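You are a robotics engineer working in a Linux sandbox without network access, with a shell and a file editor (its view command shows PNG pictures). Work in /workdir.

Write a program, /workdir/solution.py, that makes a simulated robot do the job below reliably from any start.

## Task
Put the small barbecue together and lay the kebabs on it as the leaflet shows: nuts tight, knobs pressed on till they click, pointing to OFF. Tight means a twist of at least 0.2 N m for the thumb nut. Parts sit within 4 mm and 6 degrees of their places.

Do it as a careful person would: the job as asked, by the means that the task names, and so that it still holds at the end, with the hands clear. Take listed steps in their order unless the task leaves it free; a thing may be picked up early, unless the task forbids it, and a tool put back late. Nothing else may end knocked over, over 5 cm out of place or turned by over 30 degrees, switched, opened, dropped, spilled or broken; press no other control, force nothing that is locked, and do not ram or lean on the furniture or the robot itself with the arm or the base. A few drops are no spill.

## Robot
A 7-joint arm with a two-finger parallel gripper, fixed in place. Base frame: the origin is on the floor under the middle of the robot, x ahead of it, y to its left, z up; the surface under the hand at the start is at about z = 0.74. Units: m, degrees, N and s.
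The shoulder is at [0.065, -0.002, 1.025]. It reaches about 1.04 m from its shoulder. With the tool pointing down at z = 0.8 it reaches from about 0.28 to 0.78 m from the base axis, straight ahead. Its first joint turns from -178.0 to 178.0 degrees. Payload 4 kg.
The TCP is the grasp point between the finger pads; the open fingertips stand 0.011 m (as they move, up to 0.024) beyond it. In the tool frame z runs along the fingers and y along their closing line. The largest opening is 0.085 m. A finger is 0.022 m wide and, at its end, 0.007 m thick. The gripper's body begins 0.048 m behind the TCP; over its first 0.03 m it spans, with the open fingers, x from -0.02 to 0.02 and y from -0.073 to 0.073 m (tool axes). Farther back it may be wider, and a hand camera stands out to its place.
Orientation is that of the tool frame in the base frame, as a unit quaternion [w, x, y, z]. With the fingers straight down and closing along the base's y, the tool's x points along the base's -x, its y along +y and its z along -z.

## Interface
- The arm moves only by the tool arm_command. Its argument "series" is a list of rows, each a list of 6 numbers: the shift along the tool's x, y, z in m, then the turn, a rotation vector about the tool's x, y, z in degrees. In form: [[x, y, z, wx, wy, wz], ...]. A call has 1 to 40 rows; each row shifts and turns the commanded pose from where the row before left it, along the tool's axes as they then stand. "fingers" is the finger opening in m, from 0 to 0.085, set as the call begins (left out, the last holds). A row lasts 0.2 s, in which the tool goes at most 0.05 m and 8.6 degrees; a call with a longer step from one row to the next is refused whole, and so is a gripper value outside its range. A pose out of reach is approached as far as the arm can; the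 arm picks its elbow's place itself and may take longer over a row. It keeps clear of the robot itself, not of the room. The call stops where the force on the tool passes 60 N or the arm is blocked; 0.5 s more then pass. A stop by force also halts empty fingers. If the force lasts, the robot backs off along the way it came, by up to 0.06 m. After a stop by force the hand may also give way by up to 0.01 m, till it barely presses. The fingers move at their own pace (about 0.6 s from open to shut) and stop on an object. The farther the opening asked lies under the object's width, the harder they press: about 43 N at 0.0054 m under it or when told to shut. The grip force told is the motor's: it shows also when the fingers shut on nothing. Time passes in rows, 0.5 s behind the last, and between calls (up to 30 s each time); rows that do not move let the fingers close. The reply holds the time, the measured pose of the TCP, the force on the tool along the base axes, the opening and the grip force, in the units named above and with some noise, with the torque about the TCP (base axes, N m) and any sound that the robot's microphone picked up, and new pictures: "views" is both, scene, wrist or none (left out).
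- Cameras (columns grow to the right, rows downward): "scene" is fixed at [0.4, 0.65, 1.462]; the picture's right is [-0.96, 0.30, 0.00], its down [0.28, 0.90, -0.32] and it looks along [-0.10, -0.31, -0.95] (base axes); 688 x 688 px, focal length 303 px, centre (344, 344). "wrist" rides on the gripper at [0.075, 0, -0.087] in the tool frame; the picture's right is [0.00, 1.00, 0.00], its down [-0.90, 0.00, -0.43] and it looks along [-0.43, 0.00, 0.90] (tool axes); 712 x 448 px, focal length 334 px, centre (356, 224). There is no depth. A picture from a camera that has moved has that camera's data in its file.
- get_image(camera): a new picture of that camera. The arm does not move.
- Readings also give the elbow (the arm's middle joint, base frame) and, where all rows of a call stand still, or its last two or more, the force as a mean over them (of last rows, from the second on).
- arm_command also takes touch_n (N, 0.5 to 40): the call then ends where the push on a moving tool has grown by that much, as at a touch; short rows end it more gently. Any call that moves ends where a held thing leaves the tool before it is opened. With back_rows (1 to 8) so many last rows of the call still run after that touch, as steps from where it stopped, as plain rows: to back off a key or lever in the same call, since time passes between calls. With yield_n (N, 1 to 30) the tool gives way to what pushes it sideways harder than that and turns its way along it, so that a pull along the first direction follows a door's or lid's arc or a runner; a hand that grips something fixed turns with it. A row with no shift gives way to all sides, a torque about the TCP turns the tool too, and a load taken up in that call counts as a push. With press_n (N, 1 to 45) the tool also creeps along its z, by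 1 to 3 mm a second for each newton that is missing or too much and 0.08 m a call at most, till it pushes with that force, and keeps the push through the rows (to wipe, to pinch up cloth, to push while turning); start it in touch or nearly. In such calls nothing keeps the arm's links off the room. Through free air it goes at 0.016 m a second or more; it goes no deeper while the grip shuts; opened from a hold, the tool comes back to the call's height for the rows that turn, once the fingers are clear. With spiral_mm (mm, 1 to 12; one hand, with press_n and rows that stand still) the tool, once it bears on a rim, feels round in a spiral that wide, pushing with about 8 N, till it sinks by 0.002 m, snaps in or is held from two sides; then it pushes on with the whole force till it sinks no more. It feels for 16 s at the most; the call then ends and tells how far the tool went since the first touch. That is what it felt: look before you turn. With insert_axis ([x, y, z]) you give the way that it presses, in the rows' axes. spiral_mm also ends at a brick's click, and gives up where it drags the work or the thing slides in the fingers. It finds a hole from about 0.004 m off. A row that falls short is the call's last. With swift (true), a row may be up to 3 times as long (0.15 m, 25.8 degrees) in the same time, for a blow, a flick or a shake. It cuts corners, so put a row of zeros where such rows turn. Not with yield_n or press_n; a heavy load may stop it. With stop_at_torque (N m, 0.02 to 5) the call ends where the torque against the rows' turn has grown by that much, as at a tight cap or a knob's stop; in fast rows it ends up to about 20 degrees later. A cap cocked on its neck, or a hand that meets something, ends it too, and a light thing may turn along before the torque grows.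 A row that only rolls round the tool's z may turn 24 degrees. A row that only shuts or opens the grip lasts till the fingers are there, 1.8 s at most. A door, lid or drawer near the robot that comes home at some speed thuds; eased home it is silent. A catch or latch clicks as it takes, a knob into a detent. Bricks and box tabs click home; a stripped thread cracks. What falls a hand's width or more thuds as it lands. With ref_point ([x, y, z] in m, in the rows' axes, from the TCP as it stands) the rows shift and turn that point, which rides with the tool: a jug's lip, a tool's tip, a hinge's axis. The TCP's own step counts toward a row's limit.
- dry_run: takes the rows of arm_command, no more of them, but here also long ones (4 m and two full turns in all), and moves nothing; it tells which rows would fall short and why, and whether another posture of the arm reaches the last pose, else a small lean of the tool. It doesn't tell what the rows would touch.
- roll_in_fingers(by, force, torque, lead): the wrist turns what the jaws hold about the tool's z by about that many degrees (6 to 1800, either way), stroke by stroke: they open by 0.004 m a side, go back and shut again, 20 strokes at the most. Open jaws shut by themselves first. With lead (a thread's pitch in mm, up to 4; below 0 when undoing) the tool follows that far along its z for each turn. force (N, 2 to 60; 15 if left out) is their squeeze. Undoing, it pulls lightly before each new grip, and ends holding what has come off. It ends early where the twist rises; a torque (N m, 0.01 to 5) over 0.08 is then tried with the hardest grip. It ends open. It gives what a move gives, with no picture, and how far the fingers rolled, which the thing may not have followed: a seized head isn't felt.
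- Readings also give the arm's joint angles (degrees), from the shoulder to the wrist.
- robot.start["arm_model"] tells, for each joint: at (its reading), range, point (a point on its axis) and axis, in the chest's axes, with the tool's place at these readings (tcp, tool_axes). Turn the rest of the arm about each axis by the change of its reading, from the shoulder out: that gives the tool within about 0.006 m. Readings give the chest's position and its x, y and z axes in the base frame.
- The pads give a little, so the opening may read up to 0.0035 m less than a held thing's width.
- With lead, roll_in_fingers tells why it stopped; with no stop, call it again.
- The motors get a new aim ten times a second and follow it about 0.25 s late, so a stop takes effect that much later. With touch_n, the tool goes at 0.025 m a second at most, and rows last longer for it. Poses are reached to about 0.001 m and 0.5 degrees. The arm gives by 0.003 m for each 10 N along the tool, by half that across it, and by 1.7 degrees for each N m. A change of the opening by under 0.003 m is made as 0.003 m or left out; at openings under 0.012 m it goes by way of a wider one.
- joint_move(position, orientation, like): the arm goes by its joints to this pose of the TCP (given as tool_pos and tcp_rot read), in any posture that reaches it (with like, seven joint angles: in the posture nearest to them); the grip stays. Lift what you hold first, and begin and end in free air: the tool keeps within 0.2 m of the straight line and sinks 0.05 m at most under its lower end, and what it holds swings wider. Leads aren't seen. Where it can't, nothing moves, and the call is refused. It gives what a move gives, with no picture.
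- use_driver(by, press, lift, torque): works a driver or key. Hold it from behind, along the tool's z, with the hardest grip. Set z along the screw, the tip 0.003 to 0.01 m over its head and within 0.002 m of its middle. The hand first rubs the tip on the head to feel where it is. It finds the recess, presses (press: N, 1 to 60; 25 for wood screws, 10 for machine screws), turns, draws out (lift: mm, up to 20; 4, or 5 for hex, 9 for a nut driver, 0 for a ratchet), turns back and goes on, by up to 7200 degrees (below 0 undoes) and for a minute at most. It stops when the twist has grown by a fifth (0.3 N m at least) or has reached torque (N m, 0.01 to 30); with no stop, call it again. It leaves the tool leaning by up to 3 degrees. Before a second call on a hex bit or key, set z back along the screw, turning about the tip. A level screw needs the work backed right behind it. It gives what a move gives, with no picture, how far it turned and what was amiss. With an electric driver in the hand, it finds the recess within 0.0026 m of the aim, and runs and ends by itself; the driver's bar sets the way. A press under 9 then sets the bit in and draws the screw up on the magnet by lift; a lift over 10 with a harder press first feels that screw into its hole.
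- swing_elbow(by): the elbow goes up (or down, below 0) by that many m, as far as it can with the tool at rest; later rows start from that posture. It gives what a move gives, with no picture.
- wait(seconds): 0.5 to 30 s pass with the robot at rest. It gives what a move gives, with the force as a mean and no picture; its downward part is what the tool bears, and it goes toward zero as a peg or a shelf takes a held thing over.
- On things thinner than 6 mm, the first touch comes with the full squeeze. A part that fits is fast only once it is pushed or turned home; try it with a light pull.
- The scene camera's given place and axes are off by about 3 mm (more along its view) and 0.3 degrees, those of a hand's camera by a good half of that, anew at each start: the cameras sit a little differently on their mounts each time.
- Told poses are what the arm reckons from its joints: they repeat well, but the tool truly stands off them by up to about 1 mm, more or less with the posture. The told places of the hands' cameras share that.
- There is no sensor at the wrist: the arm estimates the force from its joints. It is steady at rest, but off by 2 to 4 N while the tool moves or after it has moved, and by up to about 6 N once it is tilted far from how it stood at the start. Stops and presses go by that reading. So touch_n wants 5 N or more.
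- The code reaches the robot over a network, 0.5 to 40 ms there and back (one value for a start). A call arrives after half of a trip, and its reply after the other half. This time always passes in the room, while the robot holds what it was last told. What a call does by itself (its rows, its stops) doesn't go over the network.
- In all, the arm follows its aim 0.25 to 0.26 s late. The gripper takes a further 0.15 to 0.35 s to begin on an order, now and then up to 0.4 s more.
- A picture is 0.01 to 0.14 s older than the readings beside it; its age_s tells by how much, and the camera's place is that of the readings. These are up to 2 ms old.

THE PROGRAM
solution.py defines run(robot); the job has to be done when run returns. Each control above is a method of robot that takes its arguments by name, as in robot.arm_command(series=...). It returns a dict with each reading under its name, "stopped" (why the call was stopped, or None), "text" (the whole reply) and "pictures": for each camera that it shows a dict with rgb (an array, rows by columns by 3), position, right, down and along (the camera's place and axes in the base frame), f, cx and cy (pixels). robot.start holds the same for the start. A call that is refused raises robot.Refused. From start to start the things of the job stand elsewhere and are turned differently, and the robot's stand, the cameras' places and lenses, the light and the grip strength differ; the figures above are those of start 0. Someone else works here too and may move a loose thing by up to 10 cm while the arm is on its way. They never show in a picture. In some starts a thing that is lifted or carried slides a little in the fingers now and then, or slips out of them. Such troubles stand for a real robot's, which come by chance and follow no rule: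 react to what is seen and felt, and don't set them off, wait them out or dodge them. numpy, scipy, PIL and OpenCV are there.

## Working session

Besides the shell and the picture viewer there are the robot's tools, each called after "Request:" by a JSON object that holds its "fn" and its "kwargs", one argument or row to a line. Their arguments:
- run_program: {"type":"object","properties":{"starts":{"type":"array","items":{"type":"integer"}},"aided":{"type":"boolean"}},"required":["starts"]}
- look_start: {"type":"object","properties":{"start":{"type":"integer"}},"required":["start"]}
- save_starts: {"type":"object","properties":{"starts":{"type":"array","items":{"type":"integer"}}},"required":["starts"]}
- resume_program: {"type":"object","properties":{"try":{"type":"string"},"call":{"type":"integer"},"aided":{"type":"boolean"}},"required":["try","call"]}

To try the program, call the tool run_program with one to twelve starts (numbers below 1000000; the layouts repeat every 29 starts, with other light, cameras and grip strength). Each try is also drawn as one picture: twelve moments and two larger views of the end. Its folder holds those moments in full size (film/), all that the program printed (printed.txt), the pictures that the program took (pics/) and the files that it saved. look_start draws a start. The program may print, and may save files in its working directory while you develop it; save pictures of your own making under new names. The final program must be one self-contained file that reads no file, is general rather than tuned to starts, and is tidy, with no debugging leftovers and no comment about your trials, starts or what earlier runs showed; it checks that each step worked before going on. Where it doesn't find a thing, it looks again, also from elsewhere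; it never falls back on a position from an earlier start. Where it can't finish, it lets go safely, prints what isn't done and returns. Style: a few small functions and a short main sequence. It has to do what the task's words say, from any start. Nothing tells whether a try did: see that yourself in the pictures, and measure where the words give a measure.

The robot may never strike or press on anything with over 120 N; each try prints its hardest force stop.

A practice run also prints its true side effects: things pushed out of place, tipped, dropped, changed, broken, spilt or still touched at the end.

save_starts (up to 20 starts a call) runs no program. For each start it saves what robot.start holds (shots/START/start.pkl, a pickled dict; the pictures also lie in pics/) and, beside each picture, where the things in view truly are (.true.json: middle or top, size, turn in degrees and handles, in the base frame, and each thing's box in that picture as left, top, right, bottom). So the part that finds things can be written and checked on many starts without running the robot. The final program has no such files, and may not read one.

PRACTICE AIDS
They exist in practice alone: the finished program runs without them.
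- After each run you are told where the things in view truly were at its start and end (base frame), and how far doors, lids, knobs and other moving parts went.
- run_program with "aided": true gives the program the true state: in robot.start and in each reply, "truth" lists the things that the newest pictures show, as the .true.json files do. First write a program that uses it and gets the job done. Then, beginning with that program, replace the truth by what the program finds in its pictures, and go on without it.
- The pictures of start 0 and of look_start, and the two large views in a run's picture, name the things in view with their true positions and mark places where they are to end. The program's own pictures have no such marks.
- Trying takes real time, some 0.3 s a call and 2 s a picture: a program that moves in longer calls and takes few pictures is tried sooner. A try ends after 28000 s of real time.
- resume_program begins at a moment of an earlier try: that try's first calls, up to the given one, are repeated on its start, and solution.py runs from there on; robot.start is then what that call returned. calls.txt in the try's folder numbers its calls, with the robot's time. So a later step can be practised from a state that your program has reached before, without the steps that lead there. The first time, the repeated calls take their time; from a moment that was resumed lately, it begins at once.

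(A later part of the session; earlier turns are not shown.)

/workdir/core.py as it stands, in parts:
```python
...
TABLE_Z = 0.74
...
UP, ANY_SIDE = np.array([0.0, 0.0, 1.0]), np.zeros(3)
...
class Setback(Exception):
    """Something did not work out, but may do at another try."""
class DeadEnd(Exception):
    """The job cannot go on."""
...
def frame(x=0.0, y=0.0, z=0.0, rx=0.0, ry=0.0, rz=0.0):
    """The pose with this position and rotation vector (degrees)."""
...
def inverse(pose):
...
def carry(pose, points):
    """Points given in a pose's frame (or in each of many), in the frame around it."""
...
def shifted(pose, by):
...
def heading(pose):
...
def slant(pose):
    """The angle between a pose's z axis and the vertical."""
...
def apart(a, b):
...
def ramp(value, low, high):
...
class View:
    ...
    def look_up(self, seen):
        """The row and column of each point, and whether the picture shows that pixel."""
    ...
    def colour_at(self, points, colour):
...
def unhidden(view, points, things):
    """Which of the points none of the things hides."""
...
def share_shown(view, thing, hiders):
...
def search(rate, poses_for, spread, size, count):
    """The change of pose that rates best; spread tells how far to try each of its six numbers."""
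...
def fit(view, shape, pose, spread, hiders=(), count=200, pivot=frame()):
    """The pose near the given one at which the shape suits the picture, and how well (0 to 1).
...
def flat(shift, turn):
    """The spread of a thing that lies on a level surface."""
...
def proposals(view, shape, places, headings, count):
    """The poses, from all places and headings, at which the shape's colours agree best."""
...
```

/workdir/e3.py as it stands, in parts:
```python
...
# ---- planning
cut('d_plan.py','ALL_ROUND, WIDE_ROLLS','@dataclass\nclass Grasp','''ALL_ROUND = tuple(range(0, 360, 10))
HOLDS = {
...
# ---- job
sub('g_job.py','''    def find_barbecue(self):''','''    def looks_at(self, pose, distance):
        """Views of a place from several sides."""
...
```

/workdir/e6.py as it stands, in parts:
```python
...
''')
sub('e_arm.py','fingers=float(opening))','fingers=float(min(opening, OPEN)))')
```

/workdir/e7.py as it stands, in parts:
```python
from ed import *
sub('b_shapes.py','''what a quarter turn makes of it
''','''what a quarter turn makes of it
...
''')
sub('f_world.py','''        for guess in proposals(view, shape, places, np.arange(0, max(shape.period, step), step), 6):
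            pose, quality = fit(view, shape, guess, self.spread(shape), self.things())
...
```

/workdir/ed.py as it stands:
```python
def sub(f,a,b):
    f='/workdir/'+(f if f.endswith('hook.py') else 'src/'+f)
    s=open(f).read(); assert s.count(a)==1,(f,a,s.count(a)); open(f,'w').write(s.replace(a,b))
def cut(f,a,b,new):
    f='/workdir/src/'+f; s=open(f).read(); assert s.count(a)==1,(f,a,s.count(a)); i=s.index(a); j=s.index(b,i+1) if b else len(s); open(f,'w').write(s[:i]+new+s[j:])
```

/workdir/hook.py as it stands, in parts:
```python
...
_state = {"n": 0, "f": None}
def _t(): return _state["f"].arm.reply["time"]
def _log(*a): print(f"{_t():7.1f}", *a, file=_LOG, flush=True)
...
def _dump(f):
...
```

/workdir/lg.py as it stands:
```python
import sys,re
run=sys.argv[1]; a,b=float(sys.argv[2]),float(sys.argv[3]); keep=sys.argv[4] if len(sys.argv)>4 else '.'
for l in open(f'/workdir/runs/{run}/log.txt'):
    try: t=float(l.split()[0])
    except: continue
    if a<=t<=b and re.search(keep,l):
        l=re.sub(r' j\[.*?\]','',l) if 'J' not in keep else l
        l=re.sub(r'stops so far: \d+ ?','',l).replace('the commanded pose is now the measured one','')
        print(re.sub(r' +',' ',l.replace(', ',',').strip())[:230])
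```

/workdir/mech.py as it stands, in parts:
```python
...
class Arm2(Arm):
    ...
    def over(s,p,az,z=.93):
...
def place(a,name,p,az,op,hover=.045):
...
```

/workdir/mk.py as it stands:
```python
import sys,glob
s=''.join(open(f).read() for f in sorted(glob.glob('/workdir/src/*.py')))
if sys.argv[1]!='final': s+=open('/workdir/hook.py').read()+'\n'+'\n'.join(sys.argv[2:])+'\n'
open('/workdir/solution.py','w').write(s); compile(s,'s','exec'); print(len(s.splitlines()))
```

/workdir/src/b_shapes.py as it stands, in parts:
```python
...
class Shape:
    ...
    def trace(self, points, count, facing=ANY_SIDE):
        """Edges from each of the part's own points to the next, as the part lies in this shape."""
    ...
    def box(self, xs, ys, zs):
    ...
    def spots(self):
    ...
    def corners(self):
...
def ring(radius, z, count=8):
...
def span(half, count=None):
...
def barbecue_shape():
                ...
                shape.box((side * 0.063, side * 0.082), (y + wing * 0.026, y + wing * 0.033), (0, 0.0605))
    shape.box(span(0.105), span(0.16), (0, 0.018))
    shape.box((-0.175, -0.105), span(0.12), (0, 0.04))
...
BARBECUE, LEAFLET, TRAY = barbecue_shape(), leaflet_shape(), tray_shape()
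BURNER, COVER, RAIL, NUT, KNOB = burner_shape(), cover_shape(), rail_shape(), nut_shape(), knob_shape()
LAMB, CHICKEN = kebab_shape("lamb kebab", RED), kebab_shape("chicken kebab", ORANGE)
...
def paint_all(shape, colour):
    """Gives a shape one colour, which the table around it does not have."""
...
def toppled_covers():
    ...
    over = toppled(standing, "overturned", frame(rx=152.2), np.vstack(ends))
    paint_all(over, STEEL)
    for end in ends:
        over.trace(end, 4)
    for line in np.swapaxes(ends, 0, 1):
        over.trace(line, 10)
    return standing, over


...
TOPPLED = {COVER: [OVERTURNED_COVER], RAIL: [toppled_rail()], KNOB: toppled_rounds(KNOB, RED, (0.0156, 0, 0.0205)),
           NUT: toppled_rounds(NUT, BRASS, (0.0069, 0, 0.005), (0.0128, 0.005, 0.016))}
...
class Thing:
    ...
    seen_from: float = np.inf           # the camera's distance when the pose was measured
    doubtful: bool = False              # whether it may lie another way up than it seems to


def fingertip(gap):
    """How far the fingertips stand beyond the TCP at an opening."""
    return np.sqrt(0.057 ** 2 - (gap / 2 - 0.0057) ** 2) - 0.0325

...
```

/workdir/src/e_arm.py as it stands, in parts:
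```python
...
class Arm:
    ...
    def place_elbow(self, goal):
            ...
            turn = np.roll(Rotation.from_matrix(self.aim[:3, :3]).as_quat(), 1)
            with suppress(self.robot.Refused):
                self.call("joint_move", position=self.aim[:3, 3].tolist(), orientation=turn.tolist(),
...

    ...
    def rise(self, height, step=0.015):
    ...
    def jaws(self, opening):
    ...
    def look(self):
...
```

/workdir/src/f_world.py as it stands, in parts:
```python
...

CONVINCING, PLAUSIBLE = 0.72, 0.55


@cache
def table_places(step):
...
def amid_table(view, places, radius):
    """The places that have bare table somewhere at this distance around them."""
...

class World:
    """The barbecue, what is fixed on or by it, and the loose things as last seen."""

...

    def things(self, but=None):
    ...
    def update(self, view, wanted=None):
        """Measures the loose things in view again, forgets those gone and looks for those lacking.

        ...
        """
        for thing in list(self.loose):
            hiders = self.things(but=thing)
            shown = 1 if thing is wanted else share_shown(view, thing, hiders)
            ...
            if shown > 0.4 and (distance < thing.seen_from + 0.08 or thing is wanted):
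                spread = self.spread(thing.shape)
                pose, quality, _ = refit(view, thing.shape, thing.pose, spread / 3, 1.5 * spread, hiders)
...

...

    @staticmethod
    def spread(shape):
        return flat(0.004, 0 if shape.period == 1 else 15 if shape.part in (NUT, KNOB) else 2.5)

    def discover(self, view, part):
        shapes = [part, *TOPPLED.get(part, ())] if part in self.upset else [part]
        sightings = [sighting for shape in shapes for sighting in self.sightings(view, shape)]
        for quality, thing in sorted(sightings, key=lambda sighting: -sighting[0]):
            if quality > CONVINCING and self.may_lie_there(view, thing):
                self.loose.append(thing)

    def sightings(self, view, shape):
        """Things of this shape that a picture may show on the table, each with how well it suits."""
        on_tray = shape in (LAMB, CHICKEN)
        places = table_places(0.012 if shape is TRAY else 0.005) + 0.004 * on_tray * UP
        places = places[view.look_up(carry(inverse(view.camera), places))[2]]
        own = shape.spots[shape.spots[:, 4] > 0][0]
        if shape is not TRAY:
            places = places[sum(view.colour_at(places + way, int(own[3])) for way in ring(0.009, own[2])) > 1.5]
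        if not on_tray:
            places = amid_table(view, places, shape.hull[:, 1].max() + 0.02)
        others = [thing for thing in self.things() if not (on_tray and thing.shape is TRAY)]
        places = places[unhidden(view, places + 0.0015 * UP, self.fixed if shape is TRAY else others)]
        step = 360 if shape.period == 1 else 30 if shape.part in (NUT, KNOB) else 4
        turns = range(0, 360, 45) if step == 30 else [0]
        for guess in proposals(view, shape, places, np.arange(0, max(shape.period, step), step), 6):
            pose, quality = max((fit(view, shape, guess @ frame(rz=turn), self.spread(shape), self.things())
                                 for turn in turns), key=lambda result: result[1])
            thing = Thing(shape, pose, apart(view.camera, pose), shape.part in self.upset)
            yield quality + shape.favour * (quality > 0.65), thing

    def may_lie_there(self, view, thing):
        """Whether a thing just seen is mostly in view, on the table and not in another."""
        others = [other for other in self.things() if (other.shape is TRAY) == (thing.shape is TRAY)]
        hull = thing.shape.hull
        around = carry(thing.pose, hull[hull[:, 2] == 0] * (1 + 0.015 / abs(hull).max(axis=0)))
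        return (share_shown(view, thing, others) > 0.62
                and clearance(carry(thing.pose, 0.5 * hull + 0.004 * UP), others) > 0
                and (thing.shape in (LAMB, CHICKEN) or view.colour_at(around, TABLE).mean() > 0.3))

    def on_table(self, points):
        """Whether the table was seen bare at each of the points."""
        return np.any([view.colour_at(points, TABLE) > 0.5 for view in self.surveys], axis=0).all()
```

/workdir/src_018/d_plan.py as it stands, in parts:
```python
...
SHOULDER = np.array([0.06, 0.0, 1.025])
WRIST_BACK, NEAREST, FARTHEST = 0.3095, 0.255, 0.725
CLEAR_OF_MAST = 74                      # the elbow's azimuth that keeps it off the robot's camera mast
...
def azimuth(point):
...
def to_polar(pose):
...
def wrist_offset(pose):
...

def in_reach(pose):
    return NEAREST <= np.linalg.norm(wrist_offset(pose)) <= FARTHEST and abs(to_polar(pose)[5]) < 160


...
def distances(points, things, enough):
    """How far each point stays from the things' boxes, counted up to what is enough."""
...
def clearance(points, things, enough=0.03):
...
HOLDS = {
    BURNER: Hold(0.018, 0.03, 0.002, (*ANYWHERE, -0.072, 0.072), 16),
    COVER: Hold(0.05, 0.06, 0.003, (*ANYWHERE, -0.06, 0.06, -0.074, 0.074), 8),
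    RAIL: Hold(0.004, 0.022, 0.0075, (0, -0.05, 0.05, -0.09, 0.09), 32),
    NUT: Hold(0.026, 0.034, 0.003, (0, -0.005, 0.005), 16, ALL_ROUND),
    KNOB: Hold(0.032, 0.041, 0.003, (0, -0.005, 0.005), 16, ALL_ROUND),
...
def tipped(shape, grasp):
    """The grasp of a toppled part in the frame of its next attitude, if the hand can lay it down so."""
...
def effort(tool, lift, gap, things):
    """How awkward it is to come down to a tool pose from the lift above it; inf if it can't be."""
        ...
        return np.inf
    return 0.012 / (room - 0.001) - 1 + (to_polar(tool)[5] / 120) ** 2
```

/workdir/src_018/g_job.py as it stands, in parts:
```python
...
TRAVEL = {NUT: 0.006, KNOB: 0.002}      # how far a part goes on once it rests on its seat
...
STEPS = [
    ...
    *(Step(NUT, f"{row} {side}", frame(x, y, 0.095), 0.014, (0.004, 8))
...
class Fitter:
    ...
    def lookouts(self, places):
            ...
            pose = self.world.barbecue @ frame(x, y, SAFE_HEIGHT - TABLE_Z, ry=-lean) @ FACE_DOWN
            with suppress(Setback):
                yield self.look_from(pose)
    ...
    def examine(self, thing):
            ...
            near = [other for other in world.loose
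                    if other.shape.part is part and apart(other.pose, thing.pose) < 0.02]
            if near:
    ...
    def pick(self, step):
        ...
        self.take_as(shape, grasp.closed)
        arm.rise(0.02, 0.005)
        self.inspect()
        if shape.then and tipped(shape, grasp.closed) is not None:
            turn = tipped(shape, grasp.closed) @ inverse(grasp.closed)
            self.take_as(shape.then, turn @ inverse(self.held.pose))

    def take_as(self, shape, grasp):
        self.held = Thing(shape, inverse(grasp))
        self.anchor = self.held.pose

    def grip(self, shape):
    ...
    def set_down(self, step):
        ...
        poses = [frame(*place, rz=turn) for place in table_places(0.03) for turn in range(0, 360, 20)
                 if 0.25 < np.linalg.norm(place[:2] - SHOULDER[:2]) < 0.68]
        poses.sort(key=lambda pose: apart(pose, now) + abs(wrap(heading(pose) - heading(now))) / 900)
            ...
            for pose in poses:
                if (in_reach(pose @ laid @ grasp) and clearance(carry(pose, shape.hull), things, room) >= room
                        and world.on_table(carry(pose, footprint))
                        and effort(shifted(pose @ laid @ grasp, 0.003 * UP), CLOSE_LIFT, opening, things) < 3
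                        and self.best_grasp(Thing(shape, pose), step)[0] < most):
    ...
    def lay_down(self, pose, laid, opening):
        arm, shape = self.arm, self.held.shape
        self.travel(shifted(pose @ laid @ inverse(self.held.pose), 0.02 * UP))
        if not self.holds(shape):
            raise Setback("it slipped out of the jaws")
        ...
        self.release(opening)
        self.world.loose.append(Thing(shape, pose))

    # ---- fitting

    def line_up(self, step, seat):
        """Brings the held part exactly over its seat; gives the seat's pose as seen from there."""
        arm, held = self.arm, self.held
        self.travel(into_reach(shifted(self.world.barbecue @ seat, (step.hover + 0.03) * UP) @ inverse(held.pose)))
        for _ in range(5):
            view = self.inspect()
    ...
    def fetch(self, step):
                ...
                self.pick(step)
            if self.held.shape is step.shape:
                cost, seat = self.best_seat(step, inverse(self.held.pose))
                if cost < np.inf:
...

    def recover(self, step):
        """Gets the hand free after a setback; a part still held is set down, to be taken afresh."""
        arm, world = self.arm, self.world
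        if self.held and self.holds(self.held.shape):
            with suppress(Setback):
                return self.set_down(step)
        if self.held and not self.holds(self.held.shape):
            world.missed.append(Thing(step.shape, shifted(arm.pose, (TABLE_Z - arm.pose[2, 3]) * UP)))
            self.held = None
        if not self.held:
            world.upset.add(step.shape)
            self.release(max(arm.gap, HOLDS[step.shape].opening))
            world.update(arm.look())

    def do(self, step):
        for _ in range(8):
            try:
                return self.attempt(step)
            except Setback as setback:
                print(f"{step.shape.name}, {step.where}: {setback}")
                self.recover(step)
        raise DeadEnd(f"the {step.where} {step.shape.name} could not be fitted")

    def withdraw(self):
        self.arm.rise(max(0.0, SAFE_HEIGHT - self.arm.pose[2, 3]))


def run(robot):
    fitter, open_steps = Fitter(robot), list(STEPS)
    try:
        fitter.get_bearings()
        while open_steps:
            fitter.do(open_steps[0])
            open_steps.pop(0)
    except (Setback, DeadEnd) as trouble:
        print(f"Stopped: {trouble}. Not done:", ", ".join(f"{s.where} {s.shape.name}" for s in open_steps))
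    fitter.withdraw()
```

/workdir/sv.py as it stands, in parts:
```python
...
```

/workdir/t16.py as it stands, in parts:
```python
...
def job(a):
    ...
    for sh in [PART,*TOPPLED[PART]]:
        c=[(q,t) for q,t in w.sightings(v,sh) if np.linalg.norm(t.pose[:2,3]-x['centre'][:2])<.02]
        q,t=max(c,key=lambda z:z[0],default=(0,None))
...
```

View /workdir/v/a.png

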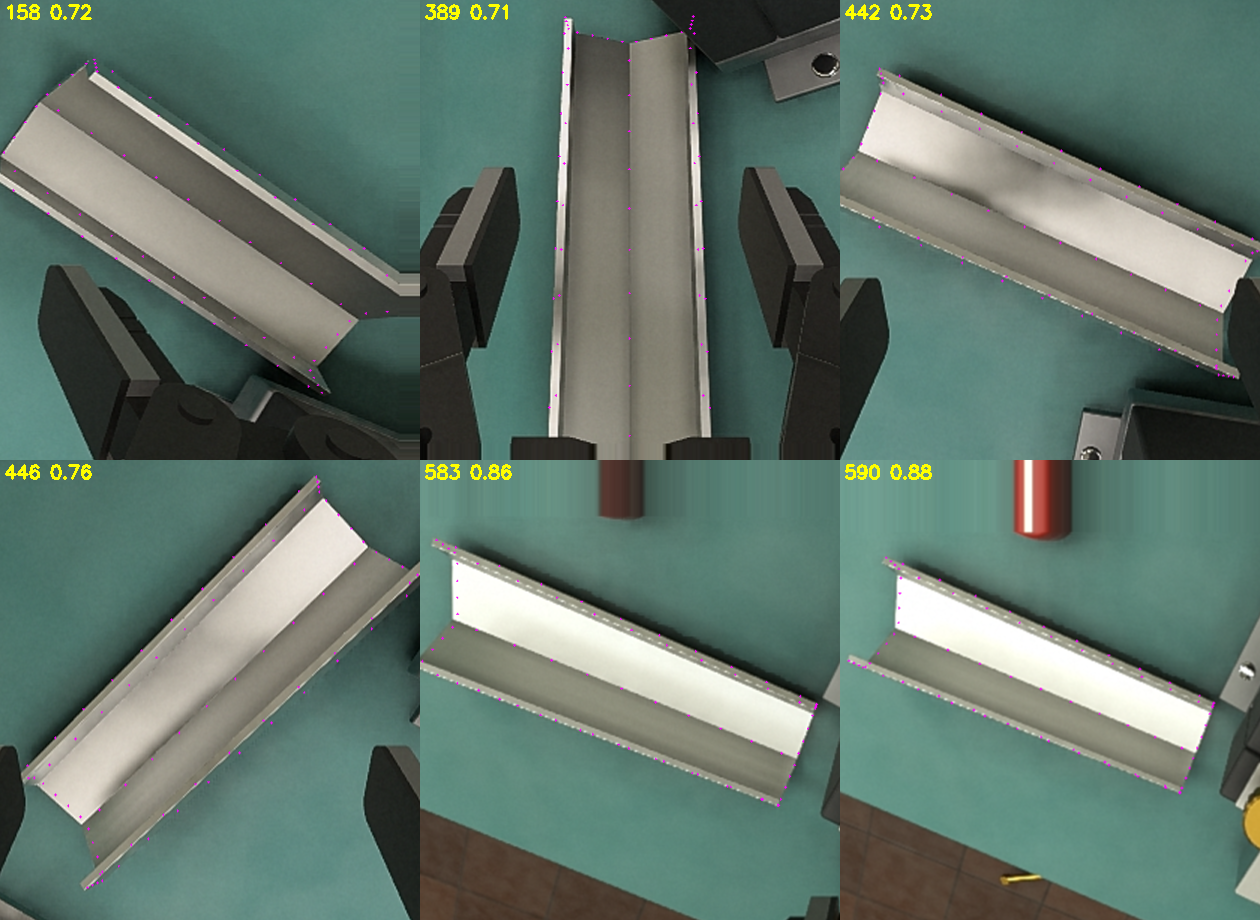

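```bash
cd /workdir && python3 lg.py 018_start100 752 772 | grep -v fit; grep -c "left the tool" runs/018*/log.txt; cat runs/018_start100/printed.txt | head -20;  python3 sv.py 018_start100 .8 2 392 396
```

```text
752.1 #387 arm_ 5 {'fingers': 0.058} p[0.659,0.1451,0.9163] F[-2.0,-1.1,0.7] g0.0583/0.0
753.6 #388 arm_ 5 {} p[0.6379,0.1481,0.816] F[-2.3,-0.8,-0.7] g0.0583/0.0
754.8 #390 arm_ 2 {} p[0.6441,0.1454,0.8028] F[-2.9,-1.9,0.7] g0.0583/0.1
755.7 #391 arm_ 2 {} p[0.6441,0.1454,0.8029] F[-3.0,-2.1,0.9] g0.0583/0.0
756.6 #392 arm_ 2 {} p[0.6457,0.1461,0.803] F[-0.9,-2.3,0.7] g0.0583/0.1
758.6 #393 arm_ 7 {'touch_n': 10} p[0.6581,0.1439,0.7767] F[-2.5,0.1,0.9] g0.0583/0.0
760.7 #394 arm_ 5 {'fingers': 0.0} p[0.6581,0.1434,0.7768] F[-2.3,-1.7,0.1] g0.0499/47.5
762.4 #395 arm_ 6 {} p[0.6582,0.1438,0.7966] F[-2.2,-2.2,-2.0] g0.0499/46.9
762.4 inspect
762.4 set_down right flame cover
762.4 lay_down
764.9 #397 arm_ 40 {} p[0.661,0.1423,0.8968] F[-0.9,-1.8,-1.1] g0.0391/0.1 stopped in row 6: the held thing left the tool;
764.9 SETBACK in lay_down stopped in row 6: the held thing left the tool;
764.9 SETBACK in set_down stopped in row 6: the held thing left the tool;
764.9 recover right flame cover
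767.0 #398 arm_ 5 {'fingers': 0.06} p[0.661,0.1424,0.8968] F[-1.1,-1.7,-1.1] g0.0597/0.1
768.9 #399 arm_ 7 {} p[0.6608,0.1424,0.977] F[-2.6,-2.2,-0.9] g0.0597/0.0
770.9 #400 arm_ 5 {'fingers': 0.085} p[0.6608,0.1424,0.9769] F[-2.7,-2.1,-0.9] g0.0853/0.1
770.9 pick right flame cover
770.9 find right flame cover
runs/018_start100/log.txt:3
runs/018_start109/log.txt:0
runs/018_start91/log.txt:0
topple failed burner tube 270 it is no longer where it was
topple failed flame cover 180 no flame cover is found that the hand can take
flame cover, right: stopped in row 6: the held thing left the tool; the commanded pose is now the measured one
DEAD right flame cover no flame cover is found that the hand can take
thumb nut, back right: the arm does not reach there
 in recover
    self.release(max(arm.gap, HOLDS[step.shape].opening))
    ~~~~~~~~~~~~^^^^^^^^^^^^^^^^^^^^^^^^^^^^^^^^^^^^^^^^^
  File "solution.py", line 1453, in release
    self.arm.jaws(opening)
    ~~~~~~~~~~~~~^^^^^^^^^
  File "solution.py", line 1048, in jaws
    self.call("arm_command", series=[REST] * 5, fingers=float(opening))
    ~~~~~~~~~^^^^^^^^^^^^^^^^^^^^^^^^^^^^^^^^^^^^^^^^^^^^^^^^^^^^^^^^^^
  File "solution.py", line 1005, in call
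    self.reply = getattr(self.robot, control)(**arguments)
                 ~~~~~~~~~~~~~~~~~~~~~~~~~~~~^^^^^^^^^^^^^
  File "solution.py", line 1677, in call
    r = getattr(s._r, name)(**kw); s.calls += 1
  File "/workdir/sv.py", line 6, in <module>
    v=view_of(run,S,n); last={}
  File "/workdir/dev.py", line 28, in view_of
    v=S['views'][n]; return View(picture_of(run,S,n),v['tool'],S['mount'],v['gap'])
      ~~~~~~~~~~^^^
KeyError: 392
```

View /workdir/v/a.png

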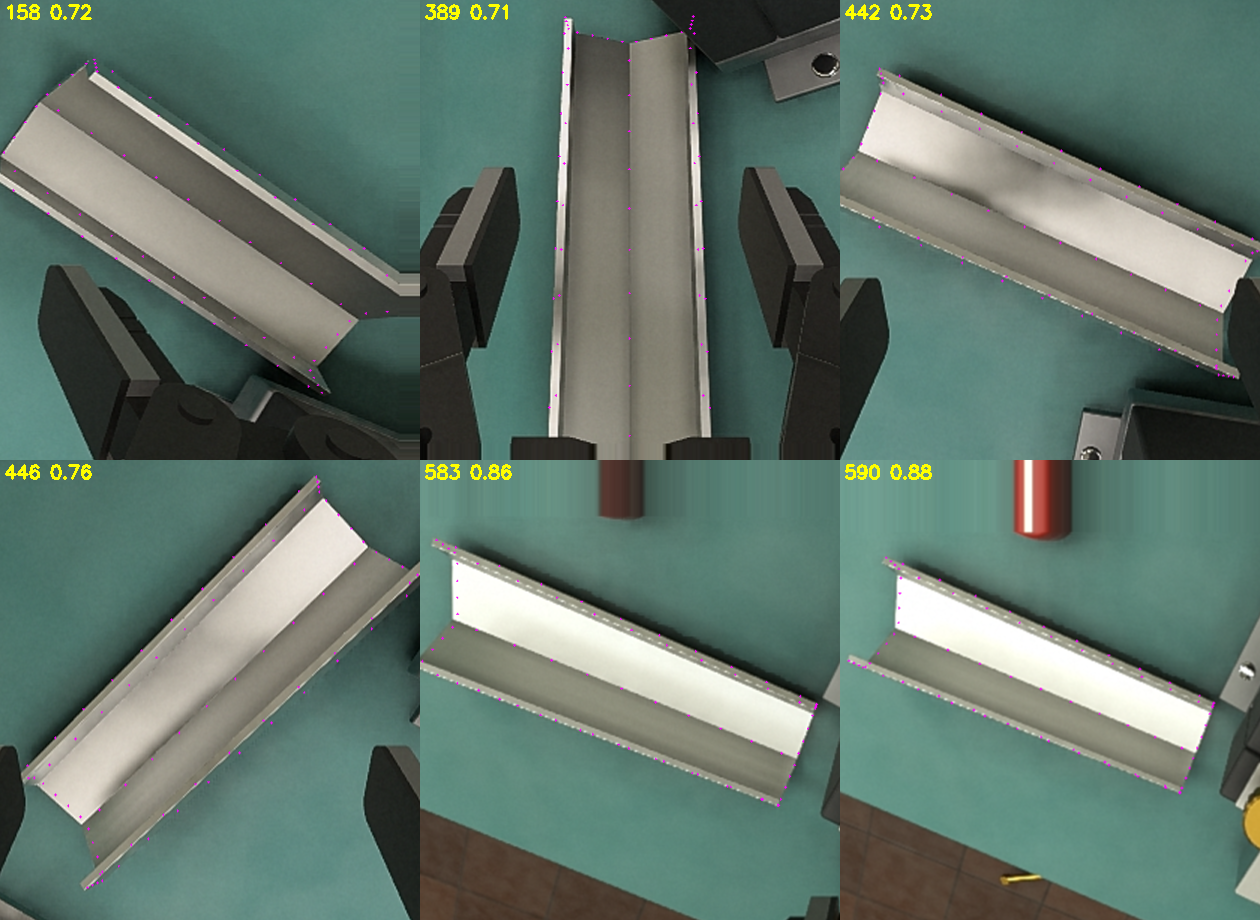

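```bash
cd /workdir && cat > t18.py <<'E'
# slips and where the part lay afterwards
import glob,re,pickle,sys,numpy as np
for f in sorted(sum((glob.glob(f'runs/{p}*/log.txt') for p in sys.argv[1:]),[])):
    try: S=pickle.load(open(f[:-7]+'state.pkl','rb')); T=S.get('truth',{})
    except Exception: continue
    step=''
    for l in open(f):
        m=re.match(r' *[\d.]+ do (.*)',l)
        if m: step=m[1]
        if 'left the tool' in l and '#' in l:
            n=int(re.search(r'#(\d+)',l)[1]); p=np.array(eval(re.search(r'p(\[.*?\])',l)[1])); name=' '.join(step.split()[-2:])
            c=[(np.linalg.norm(np.array(x['centre'])[:2]-p[:2]).round(3),x['centre'],x.get('tilt')) for k in sorted(T) if n<k<n+14 for x in T[k] if x['name']==name]
            b=np.linalg.inv(S['barbecue'])@[*p,1]
            print(f[5:-8],l.split()[0],step,re.search(r'row \d+',l)[0],'bbq',b[:3].round(2),min(c,default=None))
E
python3 t18.py 01
```

```text
014_start38 1349.7 inner left lamb kebab row 2 bbq [-0.12  0.02  0.14] None
014_start43 138.8 left flame cover row 6 bbq [0.06 0.32 0.05] None
014_start43 191.2 right flame cover row 4 bbq [0.15 0.22 0.14] None
014_start43 532.8 back right thumb nut row 5 bbq [-0.21  0.04  0.05] None
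014_start53 180.3 right flame cover row 8 bbq [0.13 0.18 0.17] None
014_start55 148.7 left flame cover row 5 bbq [0.06 0.06 0.14] None
015_start66 110.3 right burner tube row 6 bbq [-0.16  0.26  0.05] (np.float64(0.011), [0.191, 0.359, 0.75], 0)
015_start66 201.5 right flame cover row 5 bbq [0.11 0.33 0.15] (np.float64(0.018), [0.386, 0.539, 0.754], 0)
015_start77 104.7 right burner tube row 7 bbq [0.05 0.2  0.17] (np.float64(0.077), [0.599, 0.451, 0.75], 0)
015_start79 79.2 left burner tube row 5 bbq [-0.17  0.29  0.09] (np.float64(0.024), [0.15, 0.504, 0.75], 0)
015_start79 401.3 back left thumb nut row 5 bbq [-0.15 -0.21  0.05] (np.float64(0.002), [0.46, 0.112, 0.748], 0)
018_start100 764.9 right flame cover row 6 bbq [0.14 0.22 0.16] (np.float64(0.028), [0.686, 0.13, 0.752], 153)
```

```bash
cd /workdir && grep -E "#(57[6-9]|58[0-7]) " runs/018_start100/log.txt | sed -E 's/\{.*\} p/ p/; s/ F\[[^]]*\]//' | cut -c1-150; grep -h "out of reach" runs/01[45]*/log.txt | sed -E 's/\{.*\} p/ p/; s/ F\[[^]]*\]//; s/out of reach, approached as far as the arm can//' | cut -c1-220 | head
```

```text
 1103.2   #576 arm_ 5  p[0.3572, 0.4323, 0.766] g0.0252/47.5 j[67.6, 48.8, 21.0, 131.5, 23.4, -44.7, -22.7]
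 1104.9   #577 arm_ 6  p[0.3572, 0.4326, 0.7859] g0.0252/47.7 j[67.3, 45.0, 20.7, 131.7, 24.7, -41.2, -23.2]
 1114.7   #579 arm_ 31  p[0.3432, 0.4346, 0.8039] g0.0252/47.6 j[110.2, 54.1, 44.7, 124.1, -40.3, -13.5, 154.1]
 1115.7   #580 arm_ 2  p[0.3432, 0.4343, 0.784] g0.0252/48.2 j[108.3, 56.4, 41.9, 124.3, -35.9, -16.7, 148.5]
 1117.6   #581 arm_ 7  p[0.3438, 0.4337, 0.7643] g0.0252/47.7 j[107.0, 59.2, 39.6, 123.9, -35.7, -19.3, 146.4]
 1119.9   #582 arm_ 5  p[0.3438, 0.4336, 0.7643] g0.0331/0.1 j[107.0, 59.2, 39.7, 123.9, -35.7, -19.3, 146.3]
 1122.6   #583 arm_ 7  p[0.3158, 0.4234, 0.79] g0.0331/0.0 j[109.8, 53.4, 37.4, 127.1, -50.3, -20.0, 161.0]
 1124.1   #584 arm_ 5  p[0.3159, 0.4234, 0.7899] g0.0331/0.1 j[109.8, 53.4, 37.4, 127.1, -50.3, -20.0, 161.0]
 1125.5   #585 arm_ 7  p[0.316, 0.4234, 0.8299] g0.0331/0.0 j[112.3, 47.3, 41.4, 127.4, -60.1, -16.4, 174.9] out of reach, approached as far as the ar
 1128.0   #586 arm_ 5  p[0.3162, 0.4234, 0.8299] g0.0853/0.0 j[112.3, 47.3, 41.4, 127.4, -60.1, -16.4, 174.9]
 1128.9   #587 arm_ 40  p[0.316, 0.4235, 0.832] g0.0853/0.1 j[112.7, 47.1, 42.0, 127.4, -60.4, -15.9, 175.2] out of reach, approached as far as the ar
```

```bash
cd /workdir && cat > e8.py <<'E'
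from ed import *
sub('b_shapes.py','''    for end in ends:
        over.trace(end, 4)
    for line in np.swapaxes(ends, 0, 1):
        over.trace(line, 10)
''','''    inside = [end * (1, 0.97, 0.96) for end in ends]
    for end in inside:
        over.trace(end[1:4], 5)
    for line in np.swapaxes(inside, 0, 1)[::2]:
        over.trace(line, 12)
''')
sub('b_shapes.py','shape.box(span(0.105), span(0.16), (0, 0.018))','shape.box(span(0.105), span(0.16), (0, 0.014))')
sub('d_plan.py','''def in_reach(pose):
    return NEAREST <= np.linalg.norm(wrist_offset(pose)) <= FARTHEST and abs(to_polar(pose)[5]) < 160
''','''def wrist_bend(pose):
    """How far the hand is bent down from the line of the forearm, with the elbow on top."""
    wrist = wrist_offset(pose)
    length, outward = np.linalg.norm(wrist), wrist[:2] / np.hypot(*wrist[:2])
    forearm = np.arcsin(wrist[2] / length) - np.arccos(min(1, (length ** 2 + FOREARM ** 2 - UPPER_ARM ** 2)
                                                           / (2 * length * FOREARM)))
    return np.degrees(forearm - np.arctan2(pose[2, 2], pose[:2, 2] @ outward))


def in_reach(pose):
    return (NEAREST <= np.linalg.norm(wrist_offset(pose)) <= FARTHEST and wrist_bend(pose) < 110
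            and abs(to_polar(pose)[5]) < 160)
''')
sub('d_plan.py','WRIST_BACK, NEAREST, FARTHEST = 0.3095, 0.255, 0.725','UPPER_ARM, FOREARM, WRIST_BACK, NEAREST, FARTHEST = 0.4208, 0.3143, 0.3095, 0.255, 0.725')
sub('d_plan.py','+ (to_polar(tool)[5] / 120) ** 2','+ (to_polar(tool)[5] / 120) ** 2 + 3 * ramp(wrist_bend(tool), 25, 0)')
sub('e_arm.py','''        self.reply = getattr(self.robot, control)(**arguments)
''','''        try:
            self.reply = getattr(self.robot, control)(**arguments)
        except self.robot.Refused as refusal:
            raise Setback(f"the robot refuses: {refusal}") from refusal
''')
sub('e_arm.py','with suppress(self.robot.Refused):','with suppress(Setback):')
sub('f_world.py','CONVINCING, PLAUSIBLE = 0.72, 0.55\n','''CONVINCING, PLAUSIBLE = 0.72, 0.55
LEDGES = (0.017, 0.04, 0.062, 0.087, 0.11)      # heights over the table at which a fallen part is looked for
''')
sub('f_world.py','''        for thing in list(self.loose):
            hiders''','''        for thing in [thing for thing in self.loose if thing.shape.edge_rows]:
            hiders''')
sub('f_world.py','spread = self.spread(thing.shape)','spread = uncertainty(thing)')
cut('f_world.py','    @staticmethod\n    def spread',None,'''    def discover(self, view, part):
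        """Adds the parts of this kind that a picture shows; one that may have fallen may lie anyhow."""
        ways = product([part, *TOPPLED.get(part, ())], (0, *LEDGES)) if part in self.upset else [(part, 0)]
        sightings = [self.sighting(view, Thing(shape, guess))
                     for shape, height in ways for guess in self.guesses(view, shape, height)]
        for quality, thing in sorted(sightings, key=lambda sighting: -sighting[0]):
            if quality > CONVINCING and self.may_lie_there(view, thing):
                self.loose.append(thing)

    def guesses(self, view, shape, height):
        """Poses at a height over the table at which a picture has the colours of a shape."""
        on_tray, own = shape in (LAMB, CHICKEN), shape.spots[shape.spots[:, 4] > 0][0]
        places = table_places(0.012 if shape is TRAY else 0.005) + max(height, 0.004 * on_tray) * UP
        places = places[view.look_up(carry(inverse(view.camera), places))[2]]
        if shape is not TRAY:
            places = places[sum(view.colour_at(places + way, int(own[3])) for way in ring(0.009, own[2])) > 1.5]
        if height and len(places):
            reach = min(0.06, shape.corners.max())
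            places = places[distances(places, self.things(), reach) < reach]
        elif not on_tray:
            places = amid_table(view, places, shape.hull[:, 1].max() + 0.02)
        others = [thing for thing in self.things() if not (on_tray and thing.shape is TRAY)]
        places = places[unhidden(view, places + 0.0025 * UP, self.fixed if shape is TRAY else others)]
        step = 360 if shape.period == 1 else 30 if shape.part in (NUT, KNOB) else 4
        return proposals(view, shape, places, np.arange(0, max(shape.period, step), step), 3 if height else 6)

    def sighting(self, view, guess):
        """How well a guess suits a picture once it is fitted, and the thing so fitted."""
        shape, spread, tries = guess.shape, uncertainty(guess), [frame()]
        if shape.period == 360 and shape.part not in (LAMB, CHICKEN):
            tries = [frame(rz=turn) for turn in range(0, 360, 45 if shape.part in (NUT, KNOB) else 180)]
        if spread[3]:
            tries = [turn @ frame(ry=pitch) for turn in tries for pitch in (0, -16, 16)]
        pose, quality = max((fit(view, shape.alone if guess.raised else shape, guess.pose @ turn, spread, self.things(),
                                 600 if spread[3] else 200) for turn in tries), key=lambda result: result[1])
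        quality += shape.favour * (quality > 0.65) - 0.05 * guess.raised
        return quality, Thing(shape, pose, apart(view.camera, pose), shape.part in self.upset)

    def may_lie_there(self, view, thing):
        """Whether a thing just seen is mostly in view, not in another, and on the table or another."""
        others = [other for other in self.things() if (other.shape is TRAY) == (thing.shape is TRAY)]
        hull = thing.shape.hull
        if share_shown(view, thing, others) < 0.62 or not clearance(carry(thing.pose, 0.5 * hull + 0.004 * UP), others):
            return False
        if thing.raised:
            return clearance(carry(thing.pose, hull), self.things()) < 0.006
        around = carry(thing.pose, hull[hull[:, 2] == 0] * (1 + 0.015 / abs(hull).max(axis=0)))
        return (thing.shape in (LAMB, CHICKEN) or thing.shape.part in self.upset
                or view.colour_at(around, TABLE).mean() > 0.3)

    def on_table(self, points):
        """Whether the table was seen bare at each of the points, or on both sides of it."""
        def bare(offset):
            return np.any([view.colour_at(points + offset, TABLE) > 0.5 for view in self.surveys], axis=0)

        return np.any([bare(way) & bare(-way) for way in (ANY_SIDE, *ring(0.05, 0)[:4])], axis=0).all()


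''')
sub('f_world.py','class World:','''def uncertainty(thing):
    """How far a thing may be from where it was roughly seen; a long part on top of others may be tilted."""
    if thing.shape.part in (NUT, KNOB):
        return flat(0.004, 0 if thing.shape.period == 1 else 15)
    return np.array([0.005, 0.005, 0.008, 12, 7, 3]) if thing.raised else flat(0.004, 2.5)


class World:''')
sub('b_shapes.py','''than it seems to
''','''than it seems to

    @property
    def raised(self):
        return self.pose[2, 3] > TABLE_Z + 0.005 or slant(self.pose) > 0.1
''')
sub('g_job.py','''        arm.rise(0.02, 0.005)
        self.inspect()
        if shape.then and tipped(shape, grasp.closed) is not None:
            turn = tipped(shape, grasp.closed) @ inverse(grasp.closed)
            self.take_as(shape.then, turn @ inverse(self.held.pose))

    def take_as(self, shape, grasp):
        self.held = Thing(shape, inverse(grasp))
''','''        arm.rise(0.02, 0.005)
        if not shape.then:
            self.inspect()
        elif tipped(shape, grasp.closed) is not None:
            self.take_as(shape.then, tipped(shape, grasp.closed))
            self.held.doubtful = not shape.then.then

    def take_as(self, shape, grasp):
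        self.held = Thing(shape, inverse(grasp))
''')
sub('g_job.py','self.world.loose.append(Thing(shape, pose))\n\n    # ---- fitting','self.world.loose.append(replace(held, pose=pose))\n\n    # ---- fitting')
sub('g_job.py','''        arm, shape = self.arm, self.held.shape
        self.travel(shifted(pose @ laid @ inverse(self.held.pose), 0.02 * UP))
        if not self.holds(shape):''','''        arm, held = self.arm, self.held
        self.travel(shifted(pose @ laid @ inverse(held.pose), 0.02 * UP))
        if not self.holds(held.shape):''')
sub('g_job.py','''                 if 0.25 < np.linalg.norm(place[:2] - SHOULDER[:2]) < 0.68]''','''                 if 0.25 < np.linalg.norm(place[:2] - SHOULDER[:2]) < 0.68 and azimuth(place) < CLEAR_OF_MAST]''')
sub('g_job.py','''                if (in_reach(pose @ laid @ grasp) and clearance(carry(pose, shape.hull), things, room) >= room
                        and world.on_table(carry(pose, footprint))
                        and effort(shifted(pose @ laid @ grasp, 0.003 * UP), CLOSE_LIFT, opening, things) < 3''','''                tool = shifted(pose @ laid @ grasp, 0.003 * UP)
                if (azimuth(wrist_offset(tool) + SHOULDER) < CLEAR_OF_MAST - 15 and in_reach(tool)
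                        and clearance(carry(pose, shape.hull), things, room) >= room
                        and world.on_table(carry(pose, footprint)) and effort(tool, CLOSE_LIFT, opening, things) < 3''')
sub('g_job.py','''            if self.held.shape is step.shape:
''','''            if self.held.shape is step.shape and not self.held.doubtful:
''')
sub('g_job.py','apart(other.pose, thing.pose) < 0.02]','apart(other.pose, thing.pose) < 0.03]')
cut('g_job.py','    def recover(self, step):',None,'''    def recover(self, step):
        """Gets the hand free after a setback; a part still held is set down, to be taken afresh."""
        arm, world = self.arm, self.world
        world.upset.add(step.shape)
        if self.held and self.holds(self.held.shape):
            self.held.doubtful = not self.held.shape.then
            with suppress(Setback):
                return self.set_down(step)
        if self.held and not self.holds(self.held.shape):
            lost, seat = arm.pose @ self.held.pose, world.barbecue @ step.seat
            world.missed.append(Thing(step.shape, frame(*lost[:2, 3], TABLE_Z)))
            if np.linalg.norm((lost - seat)[:2, 3]) < 0.005:
                world.loose.append(Thing(step.shape, seat))
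            self.held = None
        if not self.held:
            self.release(max(arm.gap, HOLDS[step.shape].opening))
            world.update(arm.look())

    def do(self, step):
        for _ in range(8):
            try:
                return self.attempt(step)
            except Setback as setback:
                print(f"{step.shape.name}, {step.where}: {setback}")
                self.recover(step)
        raise DeadEnd(f"the {step.where} {step.shape.name} could not be fitted")

    def review(self, step):
        """Checks that a part still sits in its seat, and fits it again if it doesn't."""
        world = self.world
        world.fixed.remove(min(world.fixed, key=lambda thing: apart(thing.pose, world.barbecue @ step.seat)))
        try:
            self.confirm(step, step.seat)
        except Setback:
            self.do(step)

    def withdraw(self, step):
        """Lays down what is still held, and takes the hand out of the way."""
        with suppress(Setback):
            if self.held:
                self.set_down(step)
        with suppress(Setback):
            if self.held:
                self.lower(self.arm.pose[2, 3] - TABLE_Z)
                self.release(self.arm.gap + 0.01)
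            self.arm.rise(max(0.0, SAFE_HEIGHT - self.arm.pose[2, 3]))


def run(robot):
    fitter, open_steps = Fitter(robot), list(STEPS)
    step = STEPS[0]
    try:
        fitter.get_bearings()
        for step in STEPS:
            fitter.do(step)
            open_steps.remove(step)
        for step in STEPS[-4:]:
            open_steps = [step]
            fitter.review(step)
    except (Setback, DeadEnd) as trouble:
        print(f"Stopped: {trouble}. Not done:", ", ".join(f"{s.where} {s.shape.name}" for s in open_steps))
    fitter.withdraw(step)
''')
E
python3 e8.py; sed -i 's/for q,t in w.sightings(v,sh)/for q,t in (w.sighting(v,Thing(sh,g)) for g in w.guesses(v,sh,0))/' t16.py; python3 t16.py "flame cover" .45 018_start100 018_start91
cat > x_drop.py <<'E'
TRAVEL[NUT] = 0
def _noscrew(s, t): s.held = None
Fitter.screw_down = _noscrew
def _drop(f, step, rng):
    """practice only: let the part fall from the usual carrying height somewhere near its seat"""
    seat = f.fetch(step); w, arm = f.world, f.arm
    for _ in range(300):
        p = w.barbecue @ frame(*(seat[:2, 3] * .7 + rng.normal(size=2) * (.03, .045)), rng.uniform(.11, .15), rz=heading(seat) + rng.normal() * 18)
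        if effort(p @ inverse(f.held.pose), .03, arm.gap, w.things()) < 9 and .025 < clearance(carry(p, step.shape.hull), w.things(), .06) < .05: break
    f.travel(p @ inverse(f.held.pose)); arm.jaws(arm.gap + .015); arm.jaws(0.001); _log("DROPPED", step.shape.name, _state["n"])
    f.recover(step)
def _run(robot):
    f = Fitter(robot); f.get_bearings(); rng = np.random.default_rng(int(abs(f.world.barbecue[0, 3]) * 1e6))
    drops = [int(rng.integers(2)) + k for k in (0, 2, 4, 6, 10, 12)]
    for k in (0, 1, 2, 3, 4, 5, 6, 7, 10, 11, 12, 13):
        step = STEPS[k]
        try:
            if k in drops:
                try: _drop(f, step, rng)
                except Setback as e: print("drop:", e); f.recover(step)
            f.do(step)
        except (Setback, DeadEnd) as e: print("DEAD", _t(), step.where, step.shape.name, e); _log("DEAD"); f.withdraw(step); _dump(f); f.world.upset.discard(step.shape)
E
python3 mk.py dev "$(cat x_drop.py)"
```

```text
0 | 100 | 25 | 0.37 | 42 | 0.98 -179 1   | 0.41 -3 13   
0 | 100 | 55 | 0.27 | 11 | 1.0 -179 1    | 0.45 0 9     
0 | 100 | 84 | 0.38 | 32 | 0.97 -179 1   | 0.34 -6 12   
0 | 100 | 109 | 0.44 | 11 | 1.0 -179 1    | 0.62 -179 3  
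0 | 100 | 360 | 0.16 | 28 | 1.0 -179 0    | 0.48 3 3     
0 | t91 | 46 | 0.41 | 53 | 0.94 -179 1   | 0 None None  
0 | t91 | 60 | 0.28 | 32 | 0.94 179 1    | 0.52 -179 1  
0 | t91 | 83 | 0.12 | 54 | 1.0 0 0       | 0.08 0 11    
0 | t91 | 107 | 0.39 | 35 | 1.0 -179 0    | 0.54 0 13    
0 | t91 | 117 | 0.39 | 35 | 0.99 -179 0   | 0.47 176 4   
0 | t91 | 140 | 0.44 | 14 | 1.0 179 1     | 0.51 179 9   
0 | t91 | 345 | 0.43 | 10 | 0.99 179 0    | 0.57 -179 6  
153 | 100 | 158 | 0.23 | 36 | 0.63 179 5    | 0 None None  
153 | 100 | 356 | 0.35 | 46 | 0.44 -178 14  | 0 None None  
153 | 100 | 389 | 0.19 | 27 | 0.49 -179 9   | 0.6 -9 1     
153 | 100 | 405 | 0.33 | 13 | 0.61 179 10   | 0.9 0 5      
153 | 100 | 409 | 0.34 | 18 | 0.58 179 6    | 0.7 0 5      
153 | 100 | 413 | 0.33 | 11 | 0.64 179 10   | 0.88 0 5     
153 | 100 | 417 | 0.33 | 17 | 0.54 179 8    | 0.73 0 3     
153 | 100 | 442 | 0.19 | 13 | 0.56 175 8    | 0.85 0 6     
153 | 100 | 446 | 0.19 | 13 | 0.42 -177 4   | 0.71 -2 5    
153 | 100 | 508 | 0.29 | 29 | 0.49 178 5    | 0.92 0 5     
153 | t91 | 583 | 0.27 | 29 | 0.66 -1 3     | 0.79 -177 7  
153 | t91 | 590 | 0.3 | 25 | 0.71 0 4      | 0.93 -179 4  
1826
```

```bash
cd /workdir && python3 - <<'E'
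from ed import *
sub('b_shapes.py','''    paint_all(over, STEEL)
''','''    over.favour = 0.1
    paint_all(over, STEEL)
''')
E
python3 mk.py dev "$(cat x_drop.py)"
```

```text
1827
```

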